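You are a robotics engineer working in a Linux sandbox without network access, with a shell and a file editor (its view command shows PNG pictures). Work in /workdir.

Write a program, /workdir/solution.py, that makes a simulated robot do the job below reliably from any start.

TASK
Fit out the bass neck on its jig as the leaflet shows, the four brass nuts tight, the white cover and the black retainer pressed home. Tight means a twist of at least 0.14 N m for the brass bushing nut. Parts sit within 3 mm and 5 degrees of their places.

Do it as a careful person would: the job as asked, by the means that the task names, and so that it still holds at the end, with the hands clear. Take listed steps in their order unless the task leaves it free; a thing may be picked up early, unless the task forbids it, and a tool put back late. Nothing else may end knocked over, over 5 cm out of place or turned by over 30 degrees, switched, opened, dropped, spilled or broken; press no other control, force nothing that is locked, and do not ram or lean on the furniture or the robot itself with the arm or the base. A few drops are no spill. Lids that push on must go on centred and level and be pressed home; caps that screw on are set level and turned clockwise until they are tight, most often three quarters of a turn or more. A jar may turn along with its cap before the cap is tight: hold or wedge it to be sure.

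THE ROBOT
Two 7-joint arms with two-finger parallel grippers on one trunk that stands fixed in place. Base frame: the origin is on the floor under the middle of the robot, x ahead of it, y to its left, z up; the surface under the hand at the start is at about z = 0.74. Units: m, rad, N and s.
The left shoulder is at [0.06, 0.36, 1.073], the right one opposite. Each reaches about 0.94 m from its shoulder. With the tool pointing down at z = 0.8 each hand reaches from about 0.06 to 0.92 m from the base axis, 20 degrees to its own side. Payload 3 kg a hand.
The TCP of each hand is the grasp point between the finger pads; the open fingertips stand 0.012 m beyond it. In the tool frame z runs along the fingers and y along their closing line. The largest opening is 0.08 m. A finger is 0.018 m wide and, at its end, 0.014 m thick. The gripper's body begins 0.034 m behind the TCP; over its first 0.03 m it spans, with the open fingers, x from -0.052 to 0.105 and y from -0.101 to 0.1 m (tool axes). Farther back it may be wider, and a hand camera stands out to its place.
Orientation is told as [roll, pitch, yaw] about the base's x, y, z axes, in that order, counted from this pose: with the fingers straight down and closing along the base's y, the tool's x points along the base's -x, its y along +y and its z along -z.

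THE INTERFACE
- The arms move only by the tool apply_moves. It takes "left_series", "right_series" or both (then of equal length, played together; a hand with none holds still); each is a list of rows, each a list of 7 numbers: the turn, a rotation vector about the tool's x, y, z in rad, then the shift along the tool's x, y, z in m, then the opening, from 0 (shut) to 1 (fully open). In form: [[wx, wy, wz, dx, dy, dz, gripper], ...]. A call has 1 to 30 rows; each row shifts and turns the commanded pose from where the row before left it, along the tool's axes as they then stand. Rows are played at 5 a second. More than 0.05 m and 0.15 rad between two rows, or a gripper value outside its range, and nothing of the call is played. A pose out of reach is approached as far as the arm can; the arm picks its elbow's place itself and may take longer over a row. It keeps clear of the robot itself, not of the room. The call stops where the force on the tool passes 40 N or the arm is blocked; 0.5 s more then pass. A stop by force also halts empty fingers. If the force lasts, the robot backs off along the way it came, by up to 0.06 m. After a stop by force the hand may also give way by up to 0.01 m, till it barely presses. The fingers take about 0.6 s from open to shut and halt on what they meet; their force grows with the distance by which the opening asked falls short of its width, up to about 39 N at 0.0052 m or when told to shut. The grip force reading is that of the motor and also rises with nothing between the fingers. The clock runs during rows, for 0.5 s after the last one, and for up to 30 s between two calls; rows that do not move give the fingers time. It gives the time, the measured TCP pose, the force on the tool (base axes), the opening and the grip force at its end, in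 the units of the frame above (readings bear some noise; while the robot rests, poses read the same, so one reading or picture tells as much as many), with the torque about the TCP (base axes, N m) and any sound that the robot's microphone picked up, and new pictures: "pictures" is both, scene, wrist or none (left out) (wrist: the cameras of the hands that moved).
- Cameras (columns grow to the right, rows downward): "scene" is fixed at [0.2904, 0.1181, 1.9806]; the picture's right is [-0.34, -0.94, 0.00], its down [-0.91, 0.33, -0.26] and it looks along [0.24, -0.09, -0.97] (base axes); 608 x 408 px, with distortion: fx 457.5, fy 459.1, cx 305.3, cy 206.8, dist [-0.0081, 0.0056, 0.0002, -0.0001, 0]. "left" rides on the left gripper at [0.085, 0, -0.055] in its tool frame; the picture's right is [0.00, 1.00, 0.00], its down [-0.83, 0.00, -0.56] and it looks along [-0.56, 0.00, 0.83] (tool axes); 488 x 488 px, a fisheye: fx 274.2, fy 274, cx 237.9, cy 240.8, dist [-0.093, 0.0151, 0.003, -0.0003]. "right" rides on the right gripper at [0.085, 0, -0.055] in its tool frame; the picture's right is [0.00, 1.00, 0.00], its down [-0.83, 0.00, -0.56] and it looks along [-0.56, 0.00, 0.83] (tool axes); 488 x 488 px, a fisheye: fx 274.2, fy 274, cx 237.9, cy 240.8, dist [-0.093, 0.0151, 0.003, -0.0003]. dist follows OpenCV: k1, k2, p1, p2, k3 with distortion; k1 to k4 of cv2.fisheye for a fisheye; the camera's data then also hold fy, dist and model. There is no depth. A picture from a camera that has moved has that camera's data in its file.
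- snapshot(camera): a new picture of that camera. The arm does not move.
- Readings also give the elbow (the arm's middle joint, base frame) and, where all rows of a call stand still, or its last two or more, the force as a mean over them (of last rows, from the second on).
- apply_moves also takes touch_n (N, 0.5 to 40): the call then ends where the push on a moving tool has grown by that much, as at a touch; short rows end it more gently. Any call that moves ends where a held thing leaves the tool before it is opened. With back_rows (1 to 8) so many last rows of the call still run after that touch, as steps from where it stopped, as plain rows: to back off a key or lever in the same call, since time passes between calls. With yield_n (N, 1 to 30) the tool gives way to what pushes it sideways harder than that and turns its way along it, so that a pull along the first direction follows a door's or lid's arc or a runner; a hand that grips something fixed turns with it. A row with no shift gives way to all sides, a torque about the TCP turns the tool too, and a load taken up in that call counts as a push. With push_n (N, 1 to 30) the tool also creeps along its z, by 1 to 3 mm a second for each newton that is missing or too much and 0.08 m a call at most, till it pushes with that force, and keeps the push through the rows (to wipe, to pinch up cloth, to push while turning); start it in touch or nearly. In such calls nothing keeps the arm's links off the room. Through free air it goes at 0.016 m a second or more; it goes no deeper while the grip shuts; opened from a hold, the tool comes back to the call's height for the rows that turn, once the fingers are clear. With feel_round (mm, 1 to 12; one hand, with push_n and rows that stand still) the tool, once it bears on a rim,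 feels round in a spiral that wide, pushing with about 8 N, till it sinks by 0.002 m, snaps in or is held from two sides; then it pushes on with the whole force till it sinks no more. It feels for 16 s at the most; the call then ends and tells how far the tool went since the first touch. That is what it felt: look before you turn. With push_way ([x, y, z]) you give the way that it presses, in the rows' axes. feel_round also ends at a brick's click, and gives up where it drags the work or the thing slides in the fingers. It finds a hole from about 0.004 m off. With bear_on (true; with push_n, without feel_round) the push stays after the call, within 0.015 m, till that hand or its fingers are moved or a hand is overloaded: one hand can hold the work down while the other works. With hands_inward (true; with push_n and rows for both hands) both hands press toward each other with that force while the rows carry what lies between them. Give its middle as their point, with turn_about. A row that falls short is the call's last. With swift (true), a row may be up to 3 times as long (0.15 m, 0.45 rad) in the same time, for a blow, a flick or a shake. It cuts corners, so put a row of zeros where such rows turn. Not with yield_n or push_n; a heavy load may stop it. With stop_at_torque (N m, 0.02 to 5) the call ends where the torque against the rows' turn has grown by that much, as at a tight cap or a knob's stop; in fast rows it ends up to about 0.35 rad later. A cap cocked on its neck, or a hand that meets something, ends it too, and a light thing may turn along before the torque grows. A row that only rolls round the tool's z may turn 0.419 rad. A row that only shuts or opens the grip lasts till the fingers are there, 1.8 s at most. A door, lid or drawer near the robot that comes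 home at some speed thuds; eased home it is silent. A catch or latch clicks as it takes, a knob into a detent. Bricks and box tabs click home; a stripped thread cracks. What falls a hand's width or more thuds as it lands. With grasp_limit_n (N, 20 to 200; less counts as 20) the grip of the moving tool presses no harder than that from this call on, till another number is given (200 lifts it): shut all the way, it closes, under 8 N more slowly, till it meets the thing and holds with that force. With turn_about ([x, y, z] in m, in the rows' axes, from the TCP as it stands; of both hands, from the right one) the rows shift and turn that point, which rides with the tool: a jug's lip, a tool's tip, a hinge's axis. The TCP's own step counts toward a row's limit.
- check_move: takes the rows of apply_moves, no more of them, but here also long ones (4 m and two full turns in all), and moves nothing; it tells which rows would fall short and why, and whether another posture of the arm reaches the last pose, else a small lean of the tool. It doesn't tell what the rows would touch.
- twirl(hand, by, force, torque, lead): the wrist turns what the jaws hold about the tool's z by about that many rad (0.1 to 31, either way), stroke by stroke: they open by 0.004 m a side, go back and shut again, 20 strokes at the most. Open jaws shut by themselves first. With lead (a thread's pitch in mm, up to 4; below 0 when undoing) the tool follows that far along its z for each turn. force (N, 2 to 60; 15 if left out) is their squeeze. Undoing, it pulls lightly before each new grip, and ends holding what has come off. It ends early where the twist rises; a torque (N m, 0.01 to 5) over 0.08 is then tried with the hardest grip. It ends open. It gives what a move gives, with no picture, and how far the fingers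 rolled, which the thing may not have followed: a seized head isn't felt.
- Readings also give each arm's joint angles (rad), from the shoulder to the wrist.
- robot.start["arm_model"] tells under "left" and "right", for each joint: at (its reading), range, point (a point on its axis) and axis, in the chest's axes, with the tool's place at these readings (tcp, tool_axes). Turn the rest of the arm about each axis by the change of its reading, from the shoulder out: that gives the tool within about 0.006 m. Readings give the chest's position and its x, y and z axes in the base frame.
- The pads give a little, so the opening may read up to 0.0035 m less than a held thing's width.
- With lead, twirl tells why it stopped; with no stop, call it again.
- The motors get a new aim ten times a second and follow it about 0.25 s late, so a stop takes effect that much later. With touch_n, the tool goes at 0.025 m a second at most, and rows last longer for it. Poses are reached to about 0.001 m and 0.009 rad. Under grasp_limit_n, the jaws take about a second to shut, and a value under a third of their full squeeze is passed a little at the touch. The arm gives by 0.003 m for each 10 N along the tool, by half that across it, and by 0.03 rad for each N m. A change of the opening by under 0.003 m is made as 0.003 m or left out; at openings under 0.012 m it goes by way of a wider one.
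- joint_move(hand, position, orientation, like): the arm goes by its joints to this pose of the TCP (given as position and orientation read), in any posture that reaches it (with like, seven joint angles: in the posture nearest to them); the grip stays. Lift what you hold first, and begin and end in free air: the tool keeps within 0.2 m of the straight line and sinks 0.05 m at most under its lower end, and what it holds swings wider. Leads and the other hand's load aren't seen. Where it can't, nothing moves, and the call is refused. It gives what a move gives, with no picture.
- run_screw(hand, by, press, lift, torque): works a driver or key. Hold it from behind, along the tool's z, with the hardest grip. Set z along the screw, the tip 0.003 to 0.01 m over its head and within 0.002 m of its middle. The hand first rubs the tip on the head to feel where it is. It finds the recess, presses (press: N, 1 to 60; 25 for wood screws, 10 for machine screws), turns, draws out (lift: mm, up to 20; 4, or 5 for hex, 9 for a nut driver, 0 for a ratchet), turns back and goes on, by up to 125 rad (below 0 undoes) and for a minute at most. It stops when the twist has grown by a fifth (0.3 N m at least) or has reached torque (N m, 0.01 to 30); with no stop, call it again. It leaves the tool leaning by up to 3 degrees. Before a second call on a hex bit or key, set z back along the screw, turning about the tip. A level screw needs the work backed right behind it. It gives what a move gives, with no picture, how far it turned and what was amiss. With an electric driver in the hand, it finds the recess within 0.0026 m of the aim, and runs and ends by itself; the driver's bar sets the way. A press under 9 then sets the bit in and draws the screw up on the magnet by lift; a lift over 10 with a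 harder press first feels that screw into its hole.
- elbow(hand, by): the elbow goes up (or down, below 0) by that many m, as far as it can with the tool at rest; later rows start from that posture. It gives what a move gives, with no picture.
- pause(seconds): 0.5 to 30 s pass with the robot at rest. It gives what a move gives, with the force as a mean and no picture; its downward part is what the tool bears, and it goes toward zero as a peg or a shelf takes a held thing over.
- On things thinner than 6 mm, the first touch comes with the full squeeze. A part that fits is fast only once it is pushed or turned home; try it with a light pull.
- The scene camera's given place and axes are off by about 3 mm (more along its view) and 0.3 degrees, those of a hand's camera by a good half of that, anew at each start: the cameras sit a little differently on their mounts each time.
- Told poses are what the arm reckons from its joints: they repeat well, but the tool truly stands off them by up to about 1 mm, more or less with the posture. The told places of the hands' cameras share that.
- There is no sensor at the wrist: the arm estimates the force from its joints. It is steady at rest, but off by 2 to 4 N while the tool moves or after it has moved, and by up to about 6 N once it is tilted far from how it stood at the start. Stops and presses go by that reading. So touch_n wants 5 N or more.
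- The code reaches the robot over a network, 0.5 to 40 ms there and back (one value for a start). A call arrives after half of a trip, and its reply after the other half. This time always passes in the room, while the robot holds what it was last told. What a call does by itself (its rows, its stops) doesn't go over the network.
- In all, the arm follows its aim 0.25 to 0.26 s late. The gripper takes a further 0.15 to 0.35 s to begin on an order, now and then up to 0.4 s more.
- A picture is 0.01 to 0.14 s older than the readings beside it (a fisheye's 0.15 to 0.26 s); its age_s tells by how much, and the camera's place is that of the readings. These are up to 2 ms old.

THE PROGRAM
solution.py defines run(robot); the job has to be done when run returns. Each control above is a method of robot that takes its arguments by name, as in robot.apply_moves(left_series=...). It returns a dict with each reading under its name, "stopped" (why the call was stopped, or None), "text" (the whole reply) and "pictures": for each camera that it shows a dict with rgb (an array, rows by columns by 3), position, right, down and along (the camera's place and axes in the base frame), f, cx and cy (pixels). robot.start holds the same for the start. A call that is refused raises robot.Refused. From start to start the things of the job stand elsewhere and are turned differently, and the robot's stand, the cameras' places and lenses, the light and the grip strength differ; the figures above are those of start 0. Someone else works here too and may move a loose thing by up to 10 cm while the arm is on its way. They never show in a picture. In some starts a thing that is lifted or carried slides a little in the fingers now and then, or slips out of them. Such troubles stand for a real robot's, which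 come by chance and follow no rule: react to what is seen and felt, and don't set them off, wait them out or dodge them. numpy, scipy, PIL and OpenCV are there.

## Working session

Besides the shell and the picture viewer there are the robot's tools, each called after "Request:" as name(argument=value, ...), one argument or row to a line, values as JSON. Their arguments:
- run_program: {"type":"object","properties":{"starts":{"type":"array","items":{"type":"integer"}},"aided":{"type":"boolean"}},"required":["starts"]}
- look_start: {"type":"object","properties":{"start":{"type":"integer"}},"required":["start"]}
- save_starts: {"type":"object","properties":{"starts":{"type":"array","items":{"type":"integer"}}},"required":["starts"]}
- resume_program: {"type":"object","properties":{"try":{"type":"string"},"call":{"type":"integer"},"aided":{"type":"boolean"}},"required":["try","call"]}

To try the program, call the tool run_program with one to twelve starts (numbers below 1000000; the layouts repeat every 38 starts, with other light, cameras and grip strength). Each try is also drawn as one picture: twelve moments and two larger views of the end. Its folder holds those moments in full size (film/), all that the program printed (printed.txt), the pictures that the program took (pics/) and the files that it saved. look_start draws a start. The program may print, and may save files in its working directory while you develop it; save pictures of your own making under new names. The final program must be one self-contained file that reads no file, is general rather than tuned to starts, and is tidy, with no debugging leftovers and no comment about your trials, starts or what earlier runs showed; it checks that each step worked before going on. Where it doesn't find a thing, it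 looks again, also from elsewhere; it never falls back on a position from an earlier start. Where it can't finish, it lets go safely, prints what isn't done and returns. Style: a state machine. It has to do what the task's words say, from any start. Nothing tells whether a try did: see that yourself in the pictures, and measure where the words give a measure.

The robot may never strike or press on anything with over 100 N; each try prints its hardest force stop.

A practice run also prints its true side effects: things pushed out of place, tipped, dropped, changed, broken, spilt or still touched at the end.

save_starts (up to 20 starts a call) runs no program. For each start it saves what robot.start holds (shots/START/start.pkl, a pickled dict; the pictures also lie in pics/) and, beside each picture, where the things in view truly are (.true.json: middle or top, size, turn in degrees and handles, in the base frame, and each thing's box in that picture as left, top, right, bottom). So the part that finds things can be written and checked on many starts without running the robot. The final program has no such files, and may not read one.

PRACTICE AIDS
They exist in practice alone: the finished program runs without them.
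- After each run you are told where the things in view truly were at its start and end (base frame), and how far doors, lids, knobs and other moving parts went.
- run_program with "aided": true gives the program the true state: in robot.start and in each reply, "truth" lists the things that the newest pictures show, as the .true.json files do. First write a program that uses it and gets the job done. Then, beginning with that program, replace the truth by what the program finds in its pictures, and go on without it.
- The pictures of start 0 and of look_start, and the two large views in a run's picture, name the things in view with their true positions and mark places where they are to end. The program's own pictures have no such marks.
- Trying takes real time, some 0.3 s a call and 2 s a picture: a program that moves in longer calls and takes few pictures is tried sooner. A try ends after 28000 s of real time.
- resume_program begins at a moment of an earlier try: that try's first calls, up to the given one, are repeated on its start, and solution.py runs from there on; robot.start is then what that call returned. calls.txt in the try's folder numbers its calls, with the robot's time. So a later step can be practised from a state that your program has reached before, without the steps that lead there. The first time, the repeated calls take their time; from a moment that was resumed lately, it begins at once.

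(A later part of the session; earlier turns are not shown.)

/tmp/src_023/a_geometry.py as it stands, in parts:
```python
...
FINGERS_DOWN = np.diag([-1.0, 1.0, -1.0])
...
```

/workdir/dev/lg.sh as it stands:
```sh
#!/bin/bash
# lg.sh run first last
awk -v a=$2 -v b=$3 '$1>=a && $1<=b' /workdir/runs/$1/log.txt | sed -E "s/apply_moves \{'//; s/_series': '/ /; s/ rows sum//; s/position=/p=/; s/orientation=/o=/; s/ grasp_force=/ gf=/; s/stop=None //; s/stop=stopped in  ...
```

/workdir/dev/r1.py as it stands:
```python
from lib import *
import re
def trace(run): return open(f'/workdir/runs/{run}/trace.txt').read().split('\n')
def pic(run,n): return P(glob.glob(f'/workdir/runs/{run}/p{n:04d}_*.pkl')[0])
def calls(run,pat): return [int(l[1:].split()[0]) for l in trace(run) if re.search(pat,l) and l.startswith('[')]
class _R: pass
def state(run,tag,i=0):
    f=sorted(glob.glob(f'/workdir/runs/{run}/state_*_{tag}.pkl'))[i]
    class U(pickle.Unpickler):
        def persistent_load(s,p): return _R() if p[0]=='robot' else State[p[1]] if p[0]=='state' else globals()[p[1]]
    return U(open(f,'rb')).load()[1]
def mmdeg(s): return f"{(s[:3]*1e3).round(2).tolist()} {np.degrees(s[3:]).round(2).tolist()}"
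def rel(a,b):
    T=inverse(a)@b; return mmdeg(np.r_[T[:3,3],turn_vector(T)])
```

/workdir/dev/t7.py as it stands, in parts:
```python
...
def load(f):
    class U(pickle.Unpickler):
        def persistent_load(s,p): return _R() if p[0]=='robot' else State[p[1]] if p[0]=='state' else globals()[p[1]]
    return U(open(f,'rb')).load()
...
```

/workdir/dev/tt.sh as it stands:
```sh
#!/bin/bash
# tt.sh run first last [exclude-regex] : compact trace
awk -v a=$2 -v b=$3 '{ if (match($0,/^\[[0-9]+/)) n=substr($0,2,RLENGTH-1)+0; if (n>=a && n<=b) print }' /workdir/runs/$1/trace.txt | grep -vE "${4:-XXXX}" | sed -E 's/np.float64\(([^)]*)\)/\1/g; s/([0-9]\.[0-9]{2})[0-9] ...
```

```bash
cd /workdir && dev/lg.sh 025_start21 347 366 230; echo; dev/tt.sh 025_start16 300 420 | head -40
```

```text
347 t=588.6 right 2 [0.0 0.0 0.0 -0.0 -0.0 -0.015] g=0.000'} -> p=[0.6645 -0.2615 0.7874] o=[0.004 0.0 1.042] F=[0.2 2.2 -0.8] T=[-0.2 0.02 -0.01] w=0.0178 gf=32.1 j=[0.695 0.735 -0.539 1.925 0.607 0.653 -1.271] :: 
348 t=592.5 right 16 [-0.0046 0.0006 -0.5298 -0.3023 0.1384 -0.0697] g=0.000'} -> p=[0.616 0.0712 0.8587] o=[0.004 -0.003 1.573] F=[1.7 0.8 1.6] T=[-0.05 0.22 -0.21] w=0.0178 gf=32.0 j=[1.002 0.778 -0.422 1.546 0.386 0.901 -1.127]
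349 t=593.3 right 1 [0.0 0.0 0.0 0.0 0.0 0.0] g=0.000'} -> p=[0.6164 0.0707 0.859] o=[0.004 -0.005 1.571] F=[1.6 0.7 1.6] T=[-0.06 0.17 -0.24] w=0.0178 gf=32.2 j=[1.002 0.778 -0.424 1.546 0.386 0.901 -1.127] :: 
350 t=594.5 right 3 [-0.007 0.0125 0.0006 0.0014 0.0001 0.0314] g=0.000'} -> p=[0.6161 0.0694 0.827] o=[0.009 0.012 1.572] F=[1.1 0.8 0.9] T=[-0.19 0.15 0.04] w=0.0178 gf=31.8 j=[1.009 0.843 -0.431 1.529 0.414 0.876 -1.14] :: 
351 t=595.9 right 4 [-0.0009 -0.0006 -0.0 -0.0001 0.0002 0.0] g=0.000'} -> p=[0.6159 0.0695 0.8271] o=[0.009 0.01 1.571] F=[1.9 0.9 1.3] T=[-0.09 0.11 -0.1] w=0.0178 gf=32.1 j=[1.007 0.841 -0.429 1.531 0.414 0.876 -1.138] :: 
352 t=597.2 right 4 [-0.0009 0.0002 -0.0004 -0.0001 0.0001 0.0001] g=0.000'} -> p=[0.6159 0.0693 0.8273] o=[0.009 0.01 1.571] F=[2.7 1.5 1.3] T=[-0.13 0.36 -0.14] w=0.0178 gf=32.1 j=[1.007 0.84 -0.429 1.531 0.412 0.876 -1.138] :: 
353 t=598.5 right 4 [-0.0009 0.0002 -0.0004 -0.0001 0.0001 0.0002] g=0.000'} -> p=[0.6152 0.0699 0.8275] o=[0.009 0.01 1.571] F=[2.0 2.2 0.6] T=[-0.12 0.34 -0.09] w=0.0178 gf=32.0 j=[1.007 0.838 -0.428 1.532 0.41 0.874 -1.136] :: 
354 t=599.9 right 4 [-0.0009 0.0002 -0.0004 0.0001 -0.0002 0.0002] g=0.000'} -> p=[0.6156 0.0697 0.8272] o=[0.018 0.009 1.572] F=[2.8 0.1 -0.1] T=[0.16 0.45 -0.04] w=0.0178 gf=31.9 j=[0.998 0.841 -0.422 1.525 0.412 0.885 -1.14] ::
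355 t=600.9 right 3 [0.0 0.0 0.0 -0.0001 -0.0002 0.0125] g=0.000' 'touch_n': 7} -> STOP3 the force on the tool ch p=[0.6156 0.0699 0.823] o=[0.018 0.009 1.572] F=[1.6 -0.5 0.2] T=[0.18 0.35 0.03] w=0.0178 gf=31.6 j=[0.995 0.848 -0
356 t=602.0 right 2 [0.004 0.0009 0.0 0.0002 -0.0002 0.0084] g=0.000' 'touch_n': 7} -> STOP2 the force on the tool ch p=[0.6158 0.0699 0.823] o=[0.018 0.009 1.571] F=[1.9 -0.5 1.3] T=[0.04 0.28 0.14] w=0.0178 gf=31.6 j=[0.993 0.84
357 t=602.9 right 2 [0.0067 0.0014 -0.001 -0.0001 -0.0004 -0.0039] g=0.000'} -> p=[0.6159 0.0698 0.8268] o=[0.009 0.01 1.571] F=[0.7 0.2 0.2] T=[0.05 0.25 0.03] w=0.0178 gf=32.4 j=[0.998 0.84 -0.419 1.529 0.401 0.873 -1.133] :: 
358 t=604.2 right 4 [-0.0009 0.0002 -0.0004 -0.0001 -0.0001 -0.0] g=0.000'} -> p=[0.616 0.0697 0.8271] o=[0.009 0.01 1.572] F=[0.7 0.9 0.7] T=[0.07 0.05 -0.03] w=0.0178 gf=32.1 j=[0.997 0.84 -0.417 1.531 0.401 0.873 -1.133] :: 
359 t=605.6 right 4 [-0.0009 0.0002 0.0 -0.0001 -0.0001 0.0001] g=0.000'} -> p=[0.6161 0.0696 0.8271] o=[0.009 0.01 1.571] F=[1.8 1.3 0.4] T=[-0.2 0.21 -0.02] w=0.0178 gf=32.0 j=[0.997 0.838 -0.415 1.529 0.4 0.873 -1.131] :: 
360 t=606.9 right 4 [-0.0009 0.0002 -0.0004 -0.0002 -0.0001 0.0001] g=0.000'} -> p=[0.6162 0.0699 0.8271] o=[0.009 0.01 1.571] F=[0.8 1.1 2.1] T=[-0.04 0.01 -0.07] w=0.0178 gf=32.0 j=[0.995 0.84 -0.414 1.529 0.398 0.873 -1.131] ::
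361 t=608.0 right 3 [0.0 0.0 0.0 -0.0001 -0.0001 0.0124] g=0.000' 'touch_n': 7} -> STOP3 the force on the tool ch p=[0.6164 0.0699 0.8227] o=[0.009 0.01 1.571] F=[0.9 0.9 3.0] T=[0.0 -0.05 -0.06] w=0.0178 gf=31.9 j=[0.991 0.846 -0
362 t=609.0 right 2 [-0.0014 0.0003 -0.0006 -0.0002 0.0001 0.0081] g=0.000' 'touch_n': 7} -> STOP2 the force on the tool ch p=[0.6164 0.0699 0.8227] o=[0.009 0.01 1.571] F=[0.9 1.2 3.0] T=[-0.07 -0.03 -0.08] w=0.0178 gf=31.9 j=[0.
363 t=609.9 right 2 [-0.0023 0.0004 -0.001 -0.0004 0.0008 -0.0042] g=0.000'} -> p=[0.6151 0.0701 0.8272] o=[0.009 0.01 1.571] F=[1.1 1.5 0.8] T=[-0.08 0.08 -0.03] w=0.0178 gf=32.4 j=[0.991 0.836 -0.408 1.532 0.393 0.869 -1.127] ::
364 t=611.3 right 4 [-0.0009 0.0002 -0.0004 -0.0001 -0.0002 0.0001] g=0.000'} -> p=[0.6156 0.0703 0.8271] o=[0.009 0.01 1.571] F=[-0.6 2.4 3.0] T=[-0.12 -0.06 -0.05] w=0.0178 gf=32.1 j=[0.99 0.836 -0.407 1.531 0.391 0.871 -1.126] 
365 t=612.3 right 3 [0.0 0.0 0.0 -0.0001 -0.0001 0.0124] g=0.000' 'touch_n': 7} -> STOP3 the force on the tool ch p=[0.6157 0.0702 0.8229] o=[0.009 0.01 1.571] F=[-0.7 2.0 2.7] T=[-0.05 -0.16 -0.06] w=0.0178 gf=31.7 j=[0.986 0.843
366 t=613.4 right 2 [-0.0014 0.0003 -0.0006 -0.0002 0.0 0.0083] g=0.000' 'touch_n': 7} -> STOP2 the force on the tool ch p=[0.6157 0.0702 0.8228] o=[0.009 0.01 1.571] F=[-0.1 1.6 3.0] T=[-0.07 -0.01 -0.01] w=0.0178 gf=31.7 j=[0.98

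[303] push 8 {'feel_round': 2} went [-0.2 0.1 -5.1] z 824.1 F [-2.8 -2.5 8.8] []
[303] insert True off [-0.4 0.61 -1.14] [-0.37 0.9 0.47]
[306] seen_in bone nut 1/1 True s=0.88 n=96 tones [0.6 0.19 0.03] off [-0.6 0.6 -0.1] TRUE [0.564 0.138 0.811] 91.0 0
[307] STATE RETAINER real 996
[307] MOVE retainer [390 -161 750] seat right>right cost 0.0 lean 0,0 w19 p0.0
[309] sure retainer [-1.92 0.6 -0] [-0 0 0.01] s=0.29 n=66
[312] grasp w 0.0177 want 0.0188 miss [0.46 0 -1.16]
[315] inhand [-0.8 0.2 -0.2] [-0.3 -0.4 -0] s=0.63/0.63 n=58 0.0178
[342] insert True off [0.23 0.55 0.94] [0.16 -0.18 0.02]
[345] seen_in retainer 1/1 True s=0.45 n=55 tones [-0.35 0.07 -0.02] off [-0.3 0.4 2.1] TRUE [0.563 0.018 0.805] 180.0 64
[350] seen_in retainer 1/1 True s=0.40 n=51 tones [-0.47 0.05 -0.04] off [-0.2 0.9 0.1] TRUE [0.563 0.018 0.805] 180.0 64
RETAINER: the retainer is not home
[351] STATE RECOVER real 1084
[358] found in 0s []
[358] search_near [0.565 0.022 0.791] missing {}
[364] anchor [-0.03 0.6 0.13] [0.04 -0.08 -0.05] s=0.57 n=2522
[364] TRUTH [([563 18 805] 180 64)]
[365] STATE RETAINER real 1119
[370] seen_in retainer 1/1 True s=0.43 n=51 tones [-0.39 0.06 -0.04] off [-0.8 0.5 2] TRUE [0.563 0.017 0.805] 180.0 64
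RETAINER: the retainer is not home
[371] STATE RECOVER real 1133
[378] found in 0s []
[378] search_near [0.565 0.022 0.791] missing {}
[384] anchor [0.02 -0.05 0.26] [-0.05 -0.09 0.07] s=0.58 n=2508
[384] TRUTH [([563 17 805] 180 64)]
[385] STATE RETAINER real 1165
[390] seen_in retainer 1/1 True s=0.46 n=51 tones [-0.51 0.05 -0.04] off [-0.9 0.5 2] TRUE [0.563 0.018 0.805] 179.0 64
RETAINER: the retainer is not home
[391] STATE RECOVER real 1177
[398] found in 0s []
[398] search_near [0.565 0.022 0.791] missing {}
[404] anchor [-0.09 0.15 -0.27] [-0.05 -0.03 -0.02] s=0.58 n=2514
[404] TRUTH [([563 18 805] 179 64)]
[405] STATE RETAINER real 1215
[410] seen_in retainer 1/1 False s=0.39 n=51 tones [-0.47 0.05 -0.04] off [-0.8 0.6 2.1] 
[414] seen_in retainer 2/2 True s=0.40 n=109 tones [-0.61 0.07 -0.03] off [-0.3 0.5 0.4] TRUE [0.563 0.017 0.805] 179.0 64
RETAINER: the retainer is not home
[415] STATE RECOVER real 1239
```

```bash
cd /workdir && cat src/f_finder.py | sed -n 1,175p
```

```text
# ---------------------------------------------------------------- finding the loose parts

def spread_directions(count):
    height, angle = 1 - (2 * np.arange(count) + 1) / count, np.arange(count) * math.pi * (3 - math.sqrt(5))
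    return np.c_[np.sqrt(1 - height ** 2) * np.cos(angle), np.sqrt(1 - height ** 2) * np.sin(angle), height]


SIGHT_LINES = spread_directions(300)
LEANS = [turn(angle * np.array([math.cos(way), math.sin(way), 0])) for angle, count in ((0.3, 8), (0.6, 12))
         for way in np.arange(count) * 2 * math.pi / count]


class Kind:
    """A sort of loose part.

    rests are its directions that may point up when it lies still, period is the turn about its axis (degrees) after
    which it looks the same, lightness and warmth are the ranges of its tones.
    """

    def __init__(self, name, shape, count, rests, period, lightness, warmth):
        self.name, self.shape, self.count, self.period = name, shape, count, period
        self.rests, self.lightness, self.warmth = unit(np.array(rests, float)), lightness, warmth
        self.filling = shape.filling(150)

    def outlines(self):
        """For each line of sight, an even choice of the edge points that show."""
        seen = [self.shape.seen_from(self.shape.middle + 0.2 * way) for way in SIGHT_LINES]
        return np.array([index[np.linspace(0, len(index) - 1, 48).astype(int)] for index in seen])

    @functools.cache
    def attitudes(self, leaning):
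        """The axes that the part may have on level ground, or also leaning on something."""
        found = []
        for up in self.rests:
            axial = abs(up[2]) > 0.99
            for yaw in np.radians(np.arange(0, self.period if axial else 360, 10)):
                axes = turn(UP * yaw) @ turn_onto(up, UP)
                found += [axes] + [lean @ axes for lean in LEANS if leaning and axial]
        return np.array(found)

    def any_attitudes(self):
        """An even choice of all the axes that the part can have."""
        tilts = np.radians(range(0, 181, 10))
        ups = spread_directions(100) if self.period > 10 else np.c_[np.sin(tilts), 0 * tilts, np.cos(tilts)]
        return np.array([turn(UP * yaw) @ turn_onto(up, UP) for up in ups for yaw in np.radians(range(0, 360, 15))])

    def rests_level(self, place):
        """Whether the part's pose is one that it may have on level ground."""
        return bool(np.abs(np.abs(self.rests[:, 2]) - abs(place[2, 2])).min() < 1e-4)


HEADS = Kind("machine head", MACHINE_HEAD, 4, [UP, (0, 1, -0.22), (0, -1, -0.22), (1, 0, -0.19), (-0.62, 0, -0.78)], 360,
             (0.1, 1.1), (-0.15, 0.28))
WASHERS = Kind("washer", WASHER, 4, [UP], 10, (0.1, 1.3), (-0.15, 0.45))
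NUTS = Kind("brass nut", NUT, 4, [UP, (1, 0, 0)], 60, (-0.8, 1.5), (0.5, 1.5))
BONES = Kind("bone nut", BONE, 1, [UP, (0, 1, 0)], 180, (0.4, 1.6), (0.0, 0.35))
RETAINERS = Kind("retainer", RETAINER, 1, [UP, -UP, (0.89, 0, 0.455)], 10, (-1.2, 0.35), (-0.15, 0.3))
COVERS = Kind("cover", COVER, 1, [UP, -UP, (0, 0.6, 1), (0, -0.6, 1)], 360, (0.4, 1.7), (-0.1, 0.3))
KINDS = (HEADS, COVERS, BONES, NUTS, WASHERS, RETAINERS)

Sighting = collections.namedtuple("Sighting", "kind place score")
SURE, LIKELY = 0.62, 0.42


def peaks(plan, values, least):
    """The places where the values are highest for 12 mm around, the highest first."""
    top = (values > least) & (values >= cv2.dilate(values, plan.disc(12 * MM)))
    return list(plan.flat[top][np.argsort(-values[top])])


def odd_spots(plan, pictures, terrain):
    """Places whose tones differ from those of the surface that should lie there."""
    level, surface = terrain.at(plan.flat), terrain.surface[terrain.cells(plan.flat)]
    even = cv2.morphologyEx(level, cv2.MORPH_GRADIENT, plan.disc(2 * MM)) < 1 * MM
    total, weights = np.zeros((2,) + level.shape, np.float32)
    for picture in pictures:
        tones, weight = plan.tones(picture, level, terrain)
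        for sort in range(CLUTTER):
            mask = (weight > 0) & even & (surface == sort)
            if mask.sum() > 100:
                rest = (tones - np.median(tones[mask], 0)) / [0.3, 0.12, 0.06]
                for width in (25 * MM, 12 * MM):
                    plain = mask / (1 + (rest ** 2).sum(2)) ** 2
                    sums = cv2.GaussianBlur(np.dstack([rest * plain[..., None], plain]).astype(np.float32), (0, 0), width / plan.cell)
                    rest -= sums[..., :3] / (sums[..., 3:] + 0.02)
                total += mask * weight * np.minimum(np.linalg.norm(rest, axis=2), 2.5)
                weights += mask * weight
    total, weights = (cv2.GaussianBlur(one, (0, 0), 4 * MM / plan.cell) for one in (total, weights))
    return peaks(plan, total / (weights + 0.15), 0.5)


def round_spots(plan, pictures, terrain):
    """Places above which a faint circle like the head of a standing retainer shows."""
    size = round(12 * MM / plan.cell)
    x, y = np.mgrid[-size:size + 1, -size:size + 1] * plan.cell
    ring = np.exp(-((np.hypot(x, y) - 9.4 * MM) / (0.7 * plan.cell)) ** 2)
    kernels = [ring * wave(2 * np.arctan2(y, x)) / ring.sum() for wave in (np.cos, np.sin)]
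    found = []
    for level in (TABLE, BOARD_TOP):
        total, weights = 0, 0
        for picture in pictures:
            tones, weight = plan.tones(picture, level + 19.5 * MM, terrain)
            along, across = np.gradient(tones[..., 0])
            trust = cv2.erode(weight.astype(np.float32), np.ones((3, 3))) / (along ** 2 + across ** 2 + 0.025 ** 2)
            for wave, kernel in zip((along ** 2 - across ** 2, 2 * along * across), kernels):
                total = total + cv2.filter2D(wave * trust, -1, kernel)
            weights = weights + cv2.filter2D(weight, -1, ring / ring.sum())
        there = (np.abs(terrain.at(plan.flat) - level) < 2 * MM) & (terrain.surface[terrain.cells(plan.flat)] != CLUTTER)
        found.append(there * total / (weights + 0.5))
    return peaks(plan, np.max(found, 0).astype(np.float32), 0.1)


def levels_near(terrain, spot, radius):
    """The heights of the surfaces round the spot, the widest first."""
    around = terrain.at(spot[:2] + radius * np.mgrid[-1:1:9j, -1:1:9j].reshape(2, -1).T)
    levels, counts = np.unique(around.round(4), return_counts=True)
    return levels[np.argsort(-counts)]


def slid(kind, middles, axes, span, pictures):
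    """Slides the part sideways, in each attitude, to where its edges lie best on those of the pictures: scores, middles."""
    shape, steps = kind.shape, np.arange(-span, span + MM, max(2 * MM, span / 10))
    offsets = np.array([(x, y, 0) for x in steps for y in steps])
    score, amid = np.zeros((len(axes), len(offsets))), np.median(middles, 0)
    for picture in pictures:
        index = kind.outlines[(np.einsum("oji,oj->oi", axes, picture.eye - middles) @ SIGHT_LINES.T).argmax(1)]
        points = (shape.points[index] - shape.middle) @ axes.transpose(0, 2, 1) + middles[:, None]
        pixels = picture.project(points)
        along = picture.project(points + 0.1 * MM * shape.ways[index] @ axes.transpose(0, 2, 1)) - pixels
        normal = np.rint(np.arctan2(along[..., 1], along[..., 0]) * 8 / math.pi + 4).astype(int) % 8
        _, rows, columns = picture.edge_maps.shape
        cells = (normal * rows * columns + np.rint(pixels) @ [1, columns]).astype(np.int32)
        shifts = (np.rint(picture.project(amid + offsets) - picture.project(amid)) @ [1, columns]).astype(np.int32)
        for column in cells.T:
            score += picture.edge_maps.take(column[:, None] + shifts, mode="clip")
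    return score.max(1) / (len(pictures) * kind.outlines.shape[1]), middles + offsets[score.argmax(1)]


def guesses(kind, spot, pictures, terrain, anyhow):
    """Poses near the spot at which the part's edges would lie well on those of the pictures, the best first.

    With anyhow the part may have any attitude, and the best of a coarse choice are varied to find better ones.
    """
    shape, found, chance = kind.shape, [], np.random.default_rng(0)
    levels = levels_near(terrain, spot, 1.3 * shape.radius)
    in_pocket = kind is HEADS and np.isclose(levels_near(terrain, spot, 15 * MM), POCKET_FLOOR).any()
    levels = [POCKET_FLOOR, PLATE_TOP] if in_pocket else levels
    for level in levels[:2]:
        axes = kind.any_attitudes if anyhow else kind.attitudes(in_pocket if kind is HEADS else len(levels) > 1)
        middles = np.r_[spot[:2], level] - ((shape.corners - shape.middle) @ axes[:, 2].T).min(0)[:, None] * UP
        scores, middles = slid(kind, middles, axes, np.clip(0.75 * shape.radius, 12 * MM, 30 * MM), pictures)
        for spread, count in ((0.12, 80), (0.06, 30)) if anyhow else ():
            best = np.repeat(np.argsort(-scores)[:count], 25)
            axes = turn(chance.normal(0, spread, (len(best), 3))) @ axes[best]
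            scores, middles = slid(kind, middles[best] + chance.normal(0, 20 * MM * spread, (len(best), 1)) * UP, axes, 4 * MM, pictures)
        found += zip(scores, middles, axes)
    found.sort(key=lambda one: -one[0])
    return [pose(middle - one @ shape.middle, one) for score, middle, one in found[:300] if score > max(0.18, 0.75 * found[0][0])]


def floors_round(points, terrain, margin):
    return np.array([terrain.under(points + [x, y, 0]) for x in (-margin, margin) for y in (-margin, margin)])


def sunk(kind, place, terrain):
    """How deep the part would reach into what lies under it."""
    points = apply(place, kind.shape.points)
    return (floors_round(points, terrain, 2.5 * MM).min(0) - points[:, 2]).max()


def overhang(kind, place, terrain):
```

```bash
cd /workdir && dev/tt.sh 025_start16 470 640 'anchor|search_near|found in' 200 | head -70; dev/tt.sh 025_start13 0 100 | head -20;  dev/lg.sh 025_start13 1 40 260 | grep -v "g=1.000'} -> p.*:: $" | head
```

```text
[470] examine retainer [561.11 8.79 801.1] [-58.53 -42.44 -95.66] -> ['[561.2 8.79 801.06] [-58.33 -42.59 -95.34]']
[476] TRUTH [([563 17 805] 179 64)]
[477] STATE RETAINER real 1400
[483] seen_in retainer 3/3 True s=0.46 n=165 tones [-0.48 0.09 -0.05] off [-0.4 0.5 0.7] TRUE [0.563 0.017 0.805] 179.0 64
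[488] seen_in retainer 1/1 False s=0.39 n=51 tones [-0.45 0.05 -0.05] off [0.1 0.3 0] 
[492] seen_in retainer 2/2 True s=0.40 n=109 tones [-0.57 0.08 -0.03] off [-0.4 0.6 1.3] TRUE [0.563 0.017 0.805] 179.0 64
RETAINER: the retainer is not home
[493] STATE RECOVER real 1440
[506] TRUTH [([563 17 805] 179 64)]
[507] STATE RETAINER real 1476
[512] seen_in retainer 1/1 False s=0.36 n=51 tones [-0.4 0.06 -0.04] off [0 -0.2 2] 
[516] seen_in retainer 2/2 True s=0.40 n=109 tones [-0.6 0.07 -0.03] off [-0.5 0.3 1.3] TRUE [0.563 0.017 0.805] 179.0 64
RETAINER: the retainer is not home
[516] GIVEN UP retainer
[518] STATE COVER real 1500
[518] MOVE cover [629 -167 753] spot right>right cost 0.3 lean 0,0 w40 p0.3
[520] sure cover [-0.99 0.92 -0] [-0 0 -3.01] s=0.49 n=127
[523] grasp w 0.0389 want 0.0401 miss [-0.03 0 -0.21]
[526] inhand [-0.2 -0.1 2.7] [-0.1 -0.6 0.3] s=0.78/0.37 n=99 SLID 0.0389
[535] examine cover [401.63 -102 740.12] [0.02 -0.02 -30.12] -> ['[401.02 -101.81 739.82] [-0 0 -29.59]']
[535] MOVE cover [401 -102 745] seat right>right cost 0.1 lean 0,0 w22 p0.0
[537] sure cover [-3.56 2 0.01] [-0 -0 0.05] s=0.89 n=126
[540] grasp w 0.0203 want 0.0216 miss [-0.38 0 0.01]
[543] inhand [-2.8 0.5 2.9] [0.2 -21 2.1] s=0.72/0.58 n=91 SLID 0.0201
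[549] push 12 {'feel_round': 2} went [-0.1 1.3 -1.6] z 812.8 F [0.2 -0.8 8.5] []
[549] insert True off [0.04 1.07 2.34] [0.04 -0.18 -0.51]
[552] seen_in cover 1/1 False s=0.35 n=127 tones [0.95 0.05 0] off [-0.9 -1.7 4.5] 
[556] seen_in cover 2/2 False s=0.28 n=264 tones [0.98 0.05 0] off [-0.2 -1.2 5.9] 
COVER: the cover does not lie in its seat as it should
[557] STATE RECOVER real 1740
[564] seen_in cover 3/3 False s=0.29 n=394 tones [0.89 0.06 0.01] off [1.2 -0.7 2.5] 
[568] examine cover [566.17 93.68 799.55] [23.81 -25.04 -90.42] -> ['[566.16 93.88 799.5] [23.74 -25.15 -90.79]']
[574] TRUTH [([563 94 804] -93 31)]
[575] STATE COVER real 1791
[575] DRAG cover right 1.4 lean 0 by [-34. 34. 0.]
[577] sure cover [-4.06 2.21 -0.01] [-0 -0 0.2] s=0.77 n=128
[582] push 6 {} went [-33.8 31.8 -4.4] z 819.8 F [3.7 -5.4 2.5] []
[588] examine cover [532.19 125.65 799.49] [23.78 -25.09 -90.59] -> []
[594] seen_in cover 3/3 False s=0.16 n=390 tones [0.77 0.09 -0.09] off [-0.6 -0.4 1.6] 
[598] examine cover [556.82 104.36 799.63] [23.63 -25.34 -91.48] -> ['[556.94 104.41 799.57] [23.57 -25.42 -91.79]']
[598] DRAG cover left 1.3 lean 0 by [-34. -34. 0.]
[601] sure cover [-2.9 1.84 -0.01] [0 -0 0.01] s=0.52 n=140
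[606] push 6 {} went [-35.5 -33.2 0.1] z 825.1 F [2.5 2.2 6.1] []
[612] examine cover [521.09 71.25 799.55] [23.49 -25.56 -92.29] -> []
[618] seen_in cover 3/3 False s=0.24 n=410 tones [-0.2 0.21 -0.41] off [-0.7 -0.2 1.9] 
[622] examine cover [482.68 70.62 740.71] [-1.6 -47.05 169.85] -> ['[483.2 70.02 740.75] [-1.63 -47.02 169.77]']
COVER: no grip serves for the part as it lies
[623] STATE RECOVER real 1980
[634] examine cover [483.2 70.02 740.75] [-1.63 -47.02 169.77] -> ['[483.35 70.05 740.71] [-1.61 -47.03 169.81]']
[640] TRUTH [([483 68 745] 176 31)]
[37] found in 37s [('mach' [371 -181 767] 0.62 0) ('mach' [351 -259 767] 0.61 0) ('mach' [360 -470 767] 0.6 0) ('mach' [414 -349 767] 0.6 0) ('cove' [440 -141 745] 0.76 0
[41] examine MH [383.01 -200.86 740.05] [-0 -0 120.24] -> ['[382.84 -201.15 739.92] [-0 -0 119.89]']
[45] examine MH [373.86 -254.05 739.91] [0 0 -167.32] -> ['[373.92 -254.52 739.84] [-0 0 -167.62]']
[49] examine MH [382.68 -466.48 740] [-0 0 -170.02] -> ['[383.14 -466.74 739.92] [-0 0 -170.39]']
[53] examine MH [394.23 -337.44 740.04] [-0 -0 -31.13] -> ['[394.25 -337.78 739.89] [-0 0 -31.68]']
[59] examine bone nut [662.2 -199.53 747.99] [-0 -0 77.47] -> ['[662.19 -200.65 748.08] [-0 -0 75.03]']
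[63] examine nut [314.66 -397.11 739.99] [-0 -0 8.13] -> []
SURVEY: the right hand did not get to where it should
SURVEY: the jig is not in sight
SURVEY: the jig is not in sight
SURVEY: the jig is not in sight
SURVEY: the jig is not in sight
SURVEY: the jig is not in sight
SURVEY: the jig is not in sight
SURVEY: the jig is not in sight
[85] STATE STUCK real 364
Clearing the hands: the right hand did not get to where it should
Not done: MHs neck washers nuts bone nut retainer cover
1 t=2.9 right 8 [-0.0 0.15 0.0 0.0314 0.2458 -0.0003] g=0.999' 'left_series': '8 rows sum [-0.0 0.15 0.0 -0.0896 0.3605 -0.03] g=0.999'} -> p=[0.5 0.399 1.1001] o=[0.0 0.147 0.0] F=[0.7 0.4 1.0] T=[-0.12 0.12 0.02] w=0.0799 gf=0.1 j=[0.279 -0.269 -0.335 2.244 
2 t=4.4 right 1 [0.0 0.0 0.0 0.0 0.0 0.0] g=0.999'} -> p=[0.5006 -0.1504 1.1001] o=[0.002 0.147 -0.002] F=[0.7 -2.4 1.6] T=[0.2 -0.02 -0.07] w=0.0799 gf=0.0 j=[0.138 -0.127 0.272 2.11 0.098 1.29 0.375] :: 
3 t=6.0 left 1 [0.0 0.0 0.0 0.0 0.0 0.0] g=0.999'} -> p=[0.5001 0.4003 1.1001] o=[0.0 0.147 0.0] F=[0.9 -0.5 0.6] T=[-0.03 0.14 0.0] w=0.0799 gf=0.0 j=[0.278 -0.269 -0.335 2.244 -0.098 1.3 -0.007] :: 
4 t=9.3 right 9 [0.0027 -0.1493 -0.0016 0.1146 -0.4004 0.0577] g=0.999'} -> p=[0.3825 -0.5508 1.0521] o=[-0.005 0.002 0.0] F=[-0.3 0.1 0.4] T=[-0.06 0.0 0.0] w=0.0799 gf=0.0 j=[-0.227 -0.539 -0.291 2.632 -0.18 1.037 -0.386] :: 
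```

```bash
cd /workdir && cat > dev/q9.py <<'EOF'
from r1 import *
import ast
rows=[]
for f in sorted(glob.glob('/workdir/runs/02[0-5]_*/log.txt')):
    for l in open(f):
        m=re.search(r"position=(\[.*?\]) orientation=(\[.*?\]).*joint angles=(\[.*?\])",l)
        if not m: continue
        p,o,j=(np.array(ast.literal_eval(x)) for x in m.groups())
        side=1 if ("left_series" in l or "'hand': 'left'" in l) else -1
        ax=Rotation.from_euler('xyz',o).as_matrix()@FINGERS_DOWN
        arm=p-0.21*ax[:,2]-np.array([.06,.36*side,1.073]); way=ax[:,2]
        span=np.hypot(arm@way,np.linalg.norm(np.cross(arm,way))-.088)
        rows.append((np.hypot(*arm[:2]),span,j[3],j[2],p[2],math.degrees(math.acos(-way[2])),'reach' in l,int(f.split('start')[1].split('/')[0]),int(l.split()[0])))
r=np.array(rows); np.set_printoptions(suppress=True,linewidth=150)
print(r[np.argsort(r[:,0])][:90:3].round(3))
print(pickle.load(open('shots/0/start.pkl','rb'))['arm_model']['right']['range'])
EOF
cd dev && python3 q9.py 2>&1 | tail -35; cd ..; python3 -c "
import pickle;print(pickle.load(open('shots/0/start.pkl','rb'))['arm_model']['right']['range'])"; sed -n 175,185p src/f_finder.py
```

```text
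Traceback (most recent call last):
  File "/workdir/dev/q9.py", line 13, in <module>
    rows.append((np.hypot(*arm[:2]),span,j[3],j[2],p[2],math.degrees(math.acos(-way[2])),'reach' in l,int(f.split('start')[1].split('/')[0]),int(l.split()[0])))
                                                                     ~~~~~~~~~^^^^^^^^^
ValueError: math domain error
[[-2.86234, 2.86234], [-1.72788, 1.72788], [-2.86234, 2.86234], [0.10472, 3.03687], [-2.86234, 2.86234], [-0.57596, 3.12414], [-3.64774, 2.07694]]
def overhang(kind, place, terrain):
    """How far the part's weight would lie beyond the points at which it touches what lies under it."""
    points = apply(place, kind.shape.points)
    touching = points[points[:, 2] < floors_round(points, terrain, 1.5 * MM).max(0) + 2.5 * MM]
    return ((touching - apply(place, kind.filling).mean(0))[:, :2] @ disc(2, sides=12).T).min(0, initial=1).max()


def could_stay(kind, place, terrain):
    """Whether the part is about in an attitude that it may have on level ground, or else has something to lean on."""
    points = apply(place, kind.shape.points)
    resting = np.abs(np.arccos(np.abs(kind.rests[:, 2])) - math.acos(min(abs(place[2, 2]), 1))).min() < 0.25
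```

```bash
cd /workdir/dev && sed -i 's/math.acos(-way\[2\])/math.acos(min(-way[2],1))/; $d' q9.py && python3 q9.py 2>&1 | tail -35
```

```text
[[   0.172    0.127    2.962    0.482    0.809   20.398    0.      13.      61.   ]
 [   0.213    0.144    3.03     0.466    0.81    17.132    0.      13.      65.   ]
 [   0.213    0.144    3.028    0.466    0.81    17.132    0.      13.      85.   ]
 [   0.214    0.145    3.028    0.466    0.81    17.132    1.      13.      88.   ]
 [   0.214    0.145    3.028    0.466    0.81    17.132    0.      13.      71.   ]
 [   0.287    0.214    2.882    2.108    0.784    0.       0.      17.     144.   ]
 [   0.288    0.22     2.841    2.196    0.77     0.115    0.      17.     145.   ]
 [   0.291    0.206    3.032   -0.073    0.836    6.192    0.      13.      44.   ]
 [   0.311    0.225    2.957   -0.834    0.837    5.903    0.      13.      47.   ]
 [   0.314    0.234    2.943   -0.648    0.803    0.653    0.      17.     169.   ]
 [   0.314    0.231    2.979    0.096    0.815    0.162    0.      16.      84.   ]
 [   0.314    0.239    2.95     0.021    0.784    0.172    0.      16.      88.   ]
 [   0.325    0.242    2.944    0.344    0.814    0.229    0.      16.     100.   ]
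 [   0.326    0.251    2.906    0.131    0.784    0.       0.      16.     105.   ]
 [   0.327    0.246    2.922   -0.438    0.804    0.405    0.      16.     123.   ]
 [   0.328    0.262    2.833    0.012    0.759    0.309    0.      16.     129.   ]
 [   0.335    0.264    2.859    0.038    0.77     0.162    0.       8.      87.   ]
 [   0.336    0.253    2.911    0.305    0.815    0.207    0.       8.      84.   ]
 [   0.337    0.25     2.922    0.321    0.837    5.731    0.      13.      43.   ]
 [   0.342    0.256    2.887   -0.436    0.836    5.903    0.      13.      53.   ]
 [   0.344    0.261    2.859    0.084    0.815    5.789    0.      14.      44.   ]
 [   0.348    0.261    2.887   -0.682    0.836    5.673    0.      13.      48.   ]
 [   0.349    0.283    2.66    -0.899    0.812   19.996    0.      24.    1237.   ]
 [   0.351    0.267    2.841    0.269    0.819    5.787    0.       3.      52.   ]
 [   0.352    0.284    2.794    0.044    0.759    0.115    0.      14.     339.   ]
 [   0.352    0.279    2.813    0.126    0.774    0.115    0.      14.     341.   ]
 [   0.353    0.286    2.784    0.035    0.754    0.229    0.      16.     221.   ]
 [   0.355    0.282    2.801    0.12     0.77     0.367    0.      16.     219.   ]
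 [   0.357    0.274    2.845    0.213    0.811    0.115    0.       3.     911.   ]
 [   0.357    0.275    2.822    0.494    0.82     5.5      0.      16.      49.   ]]
```

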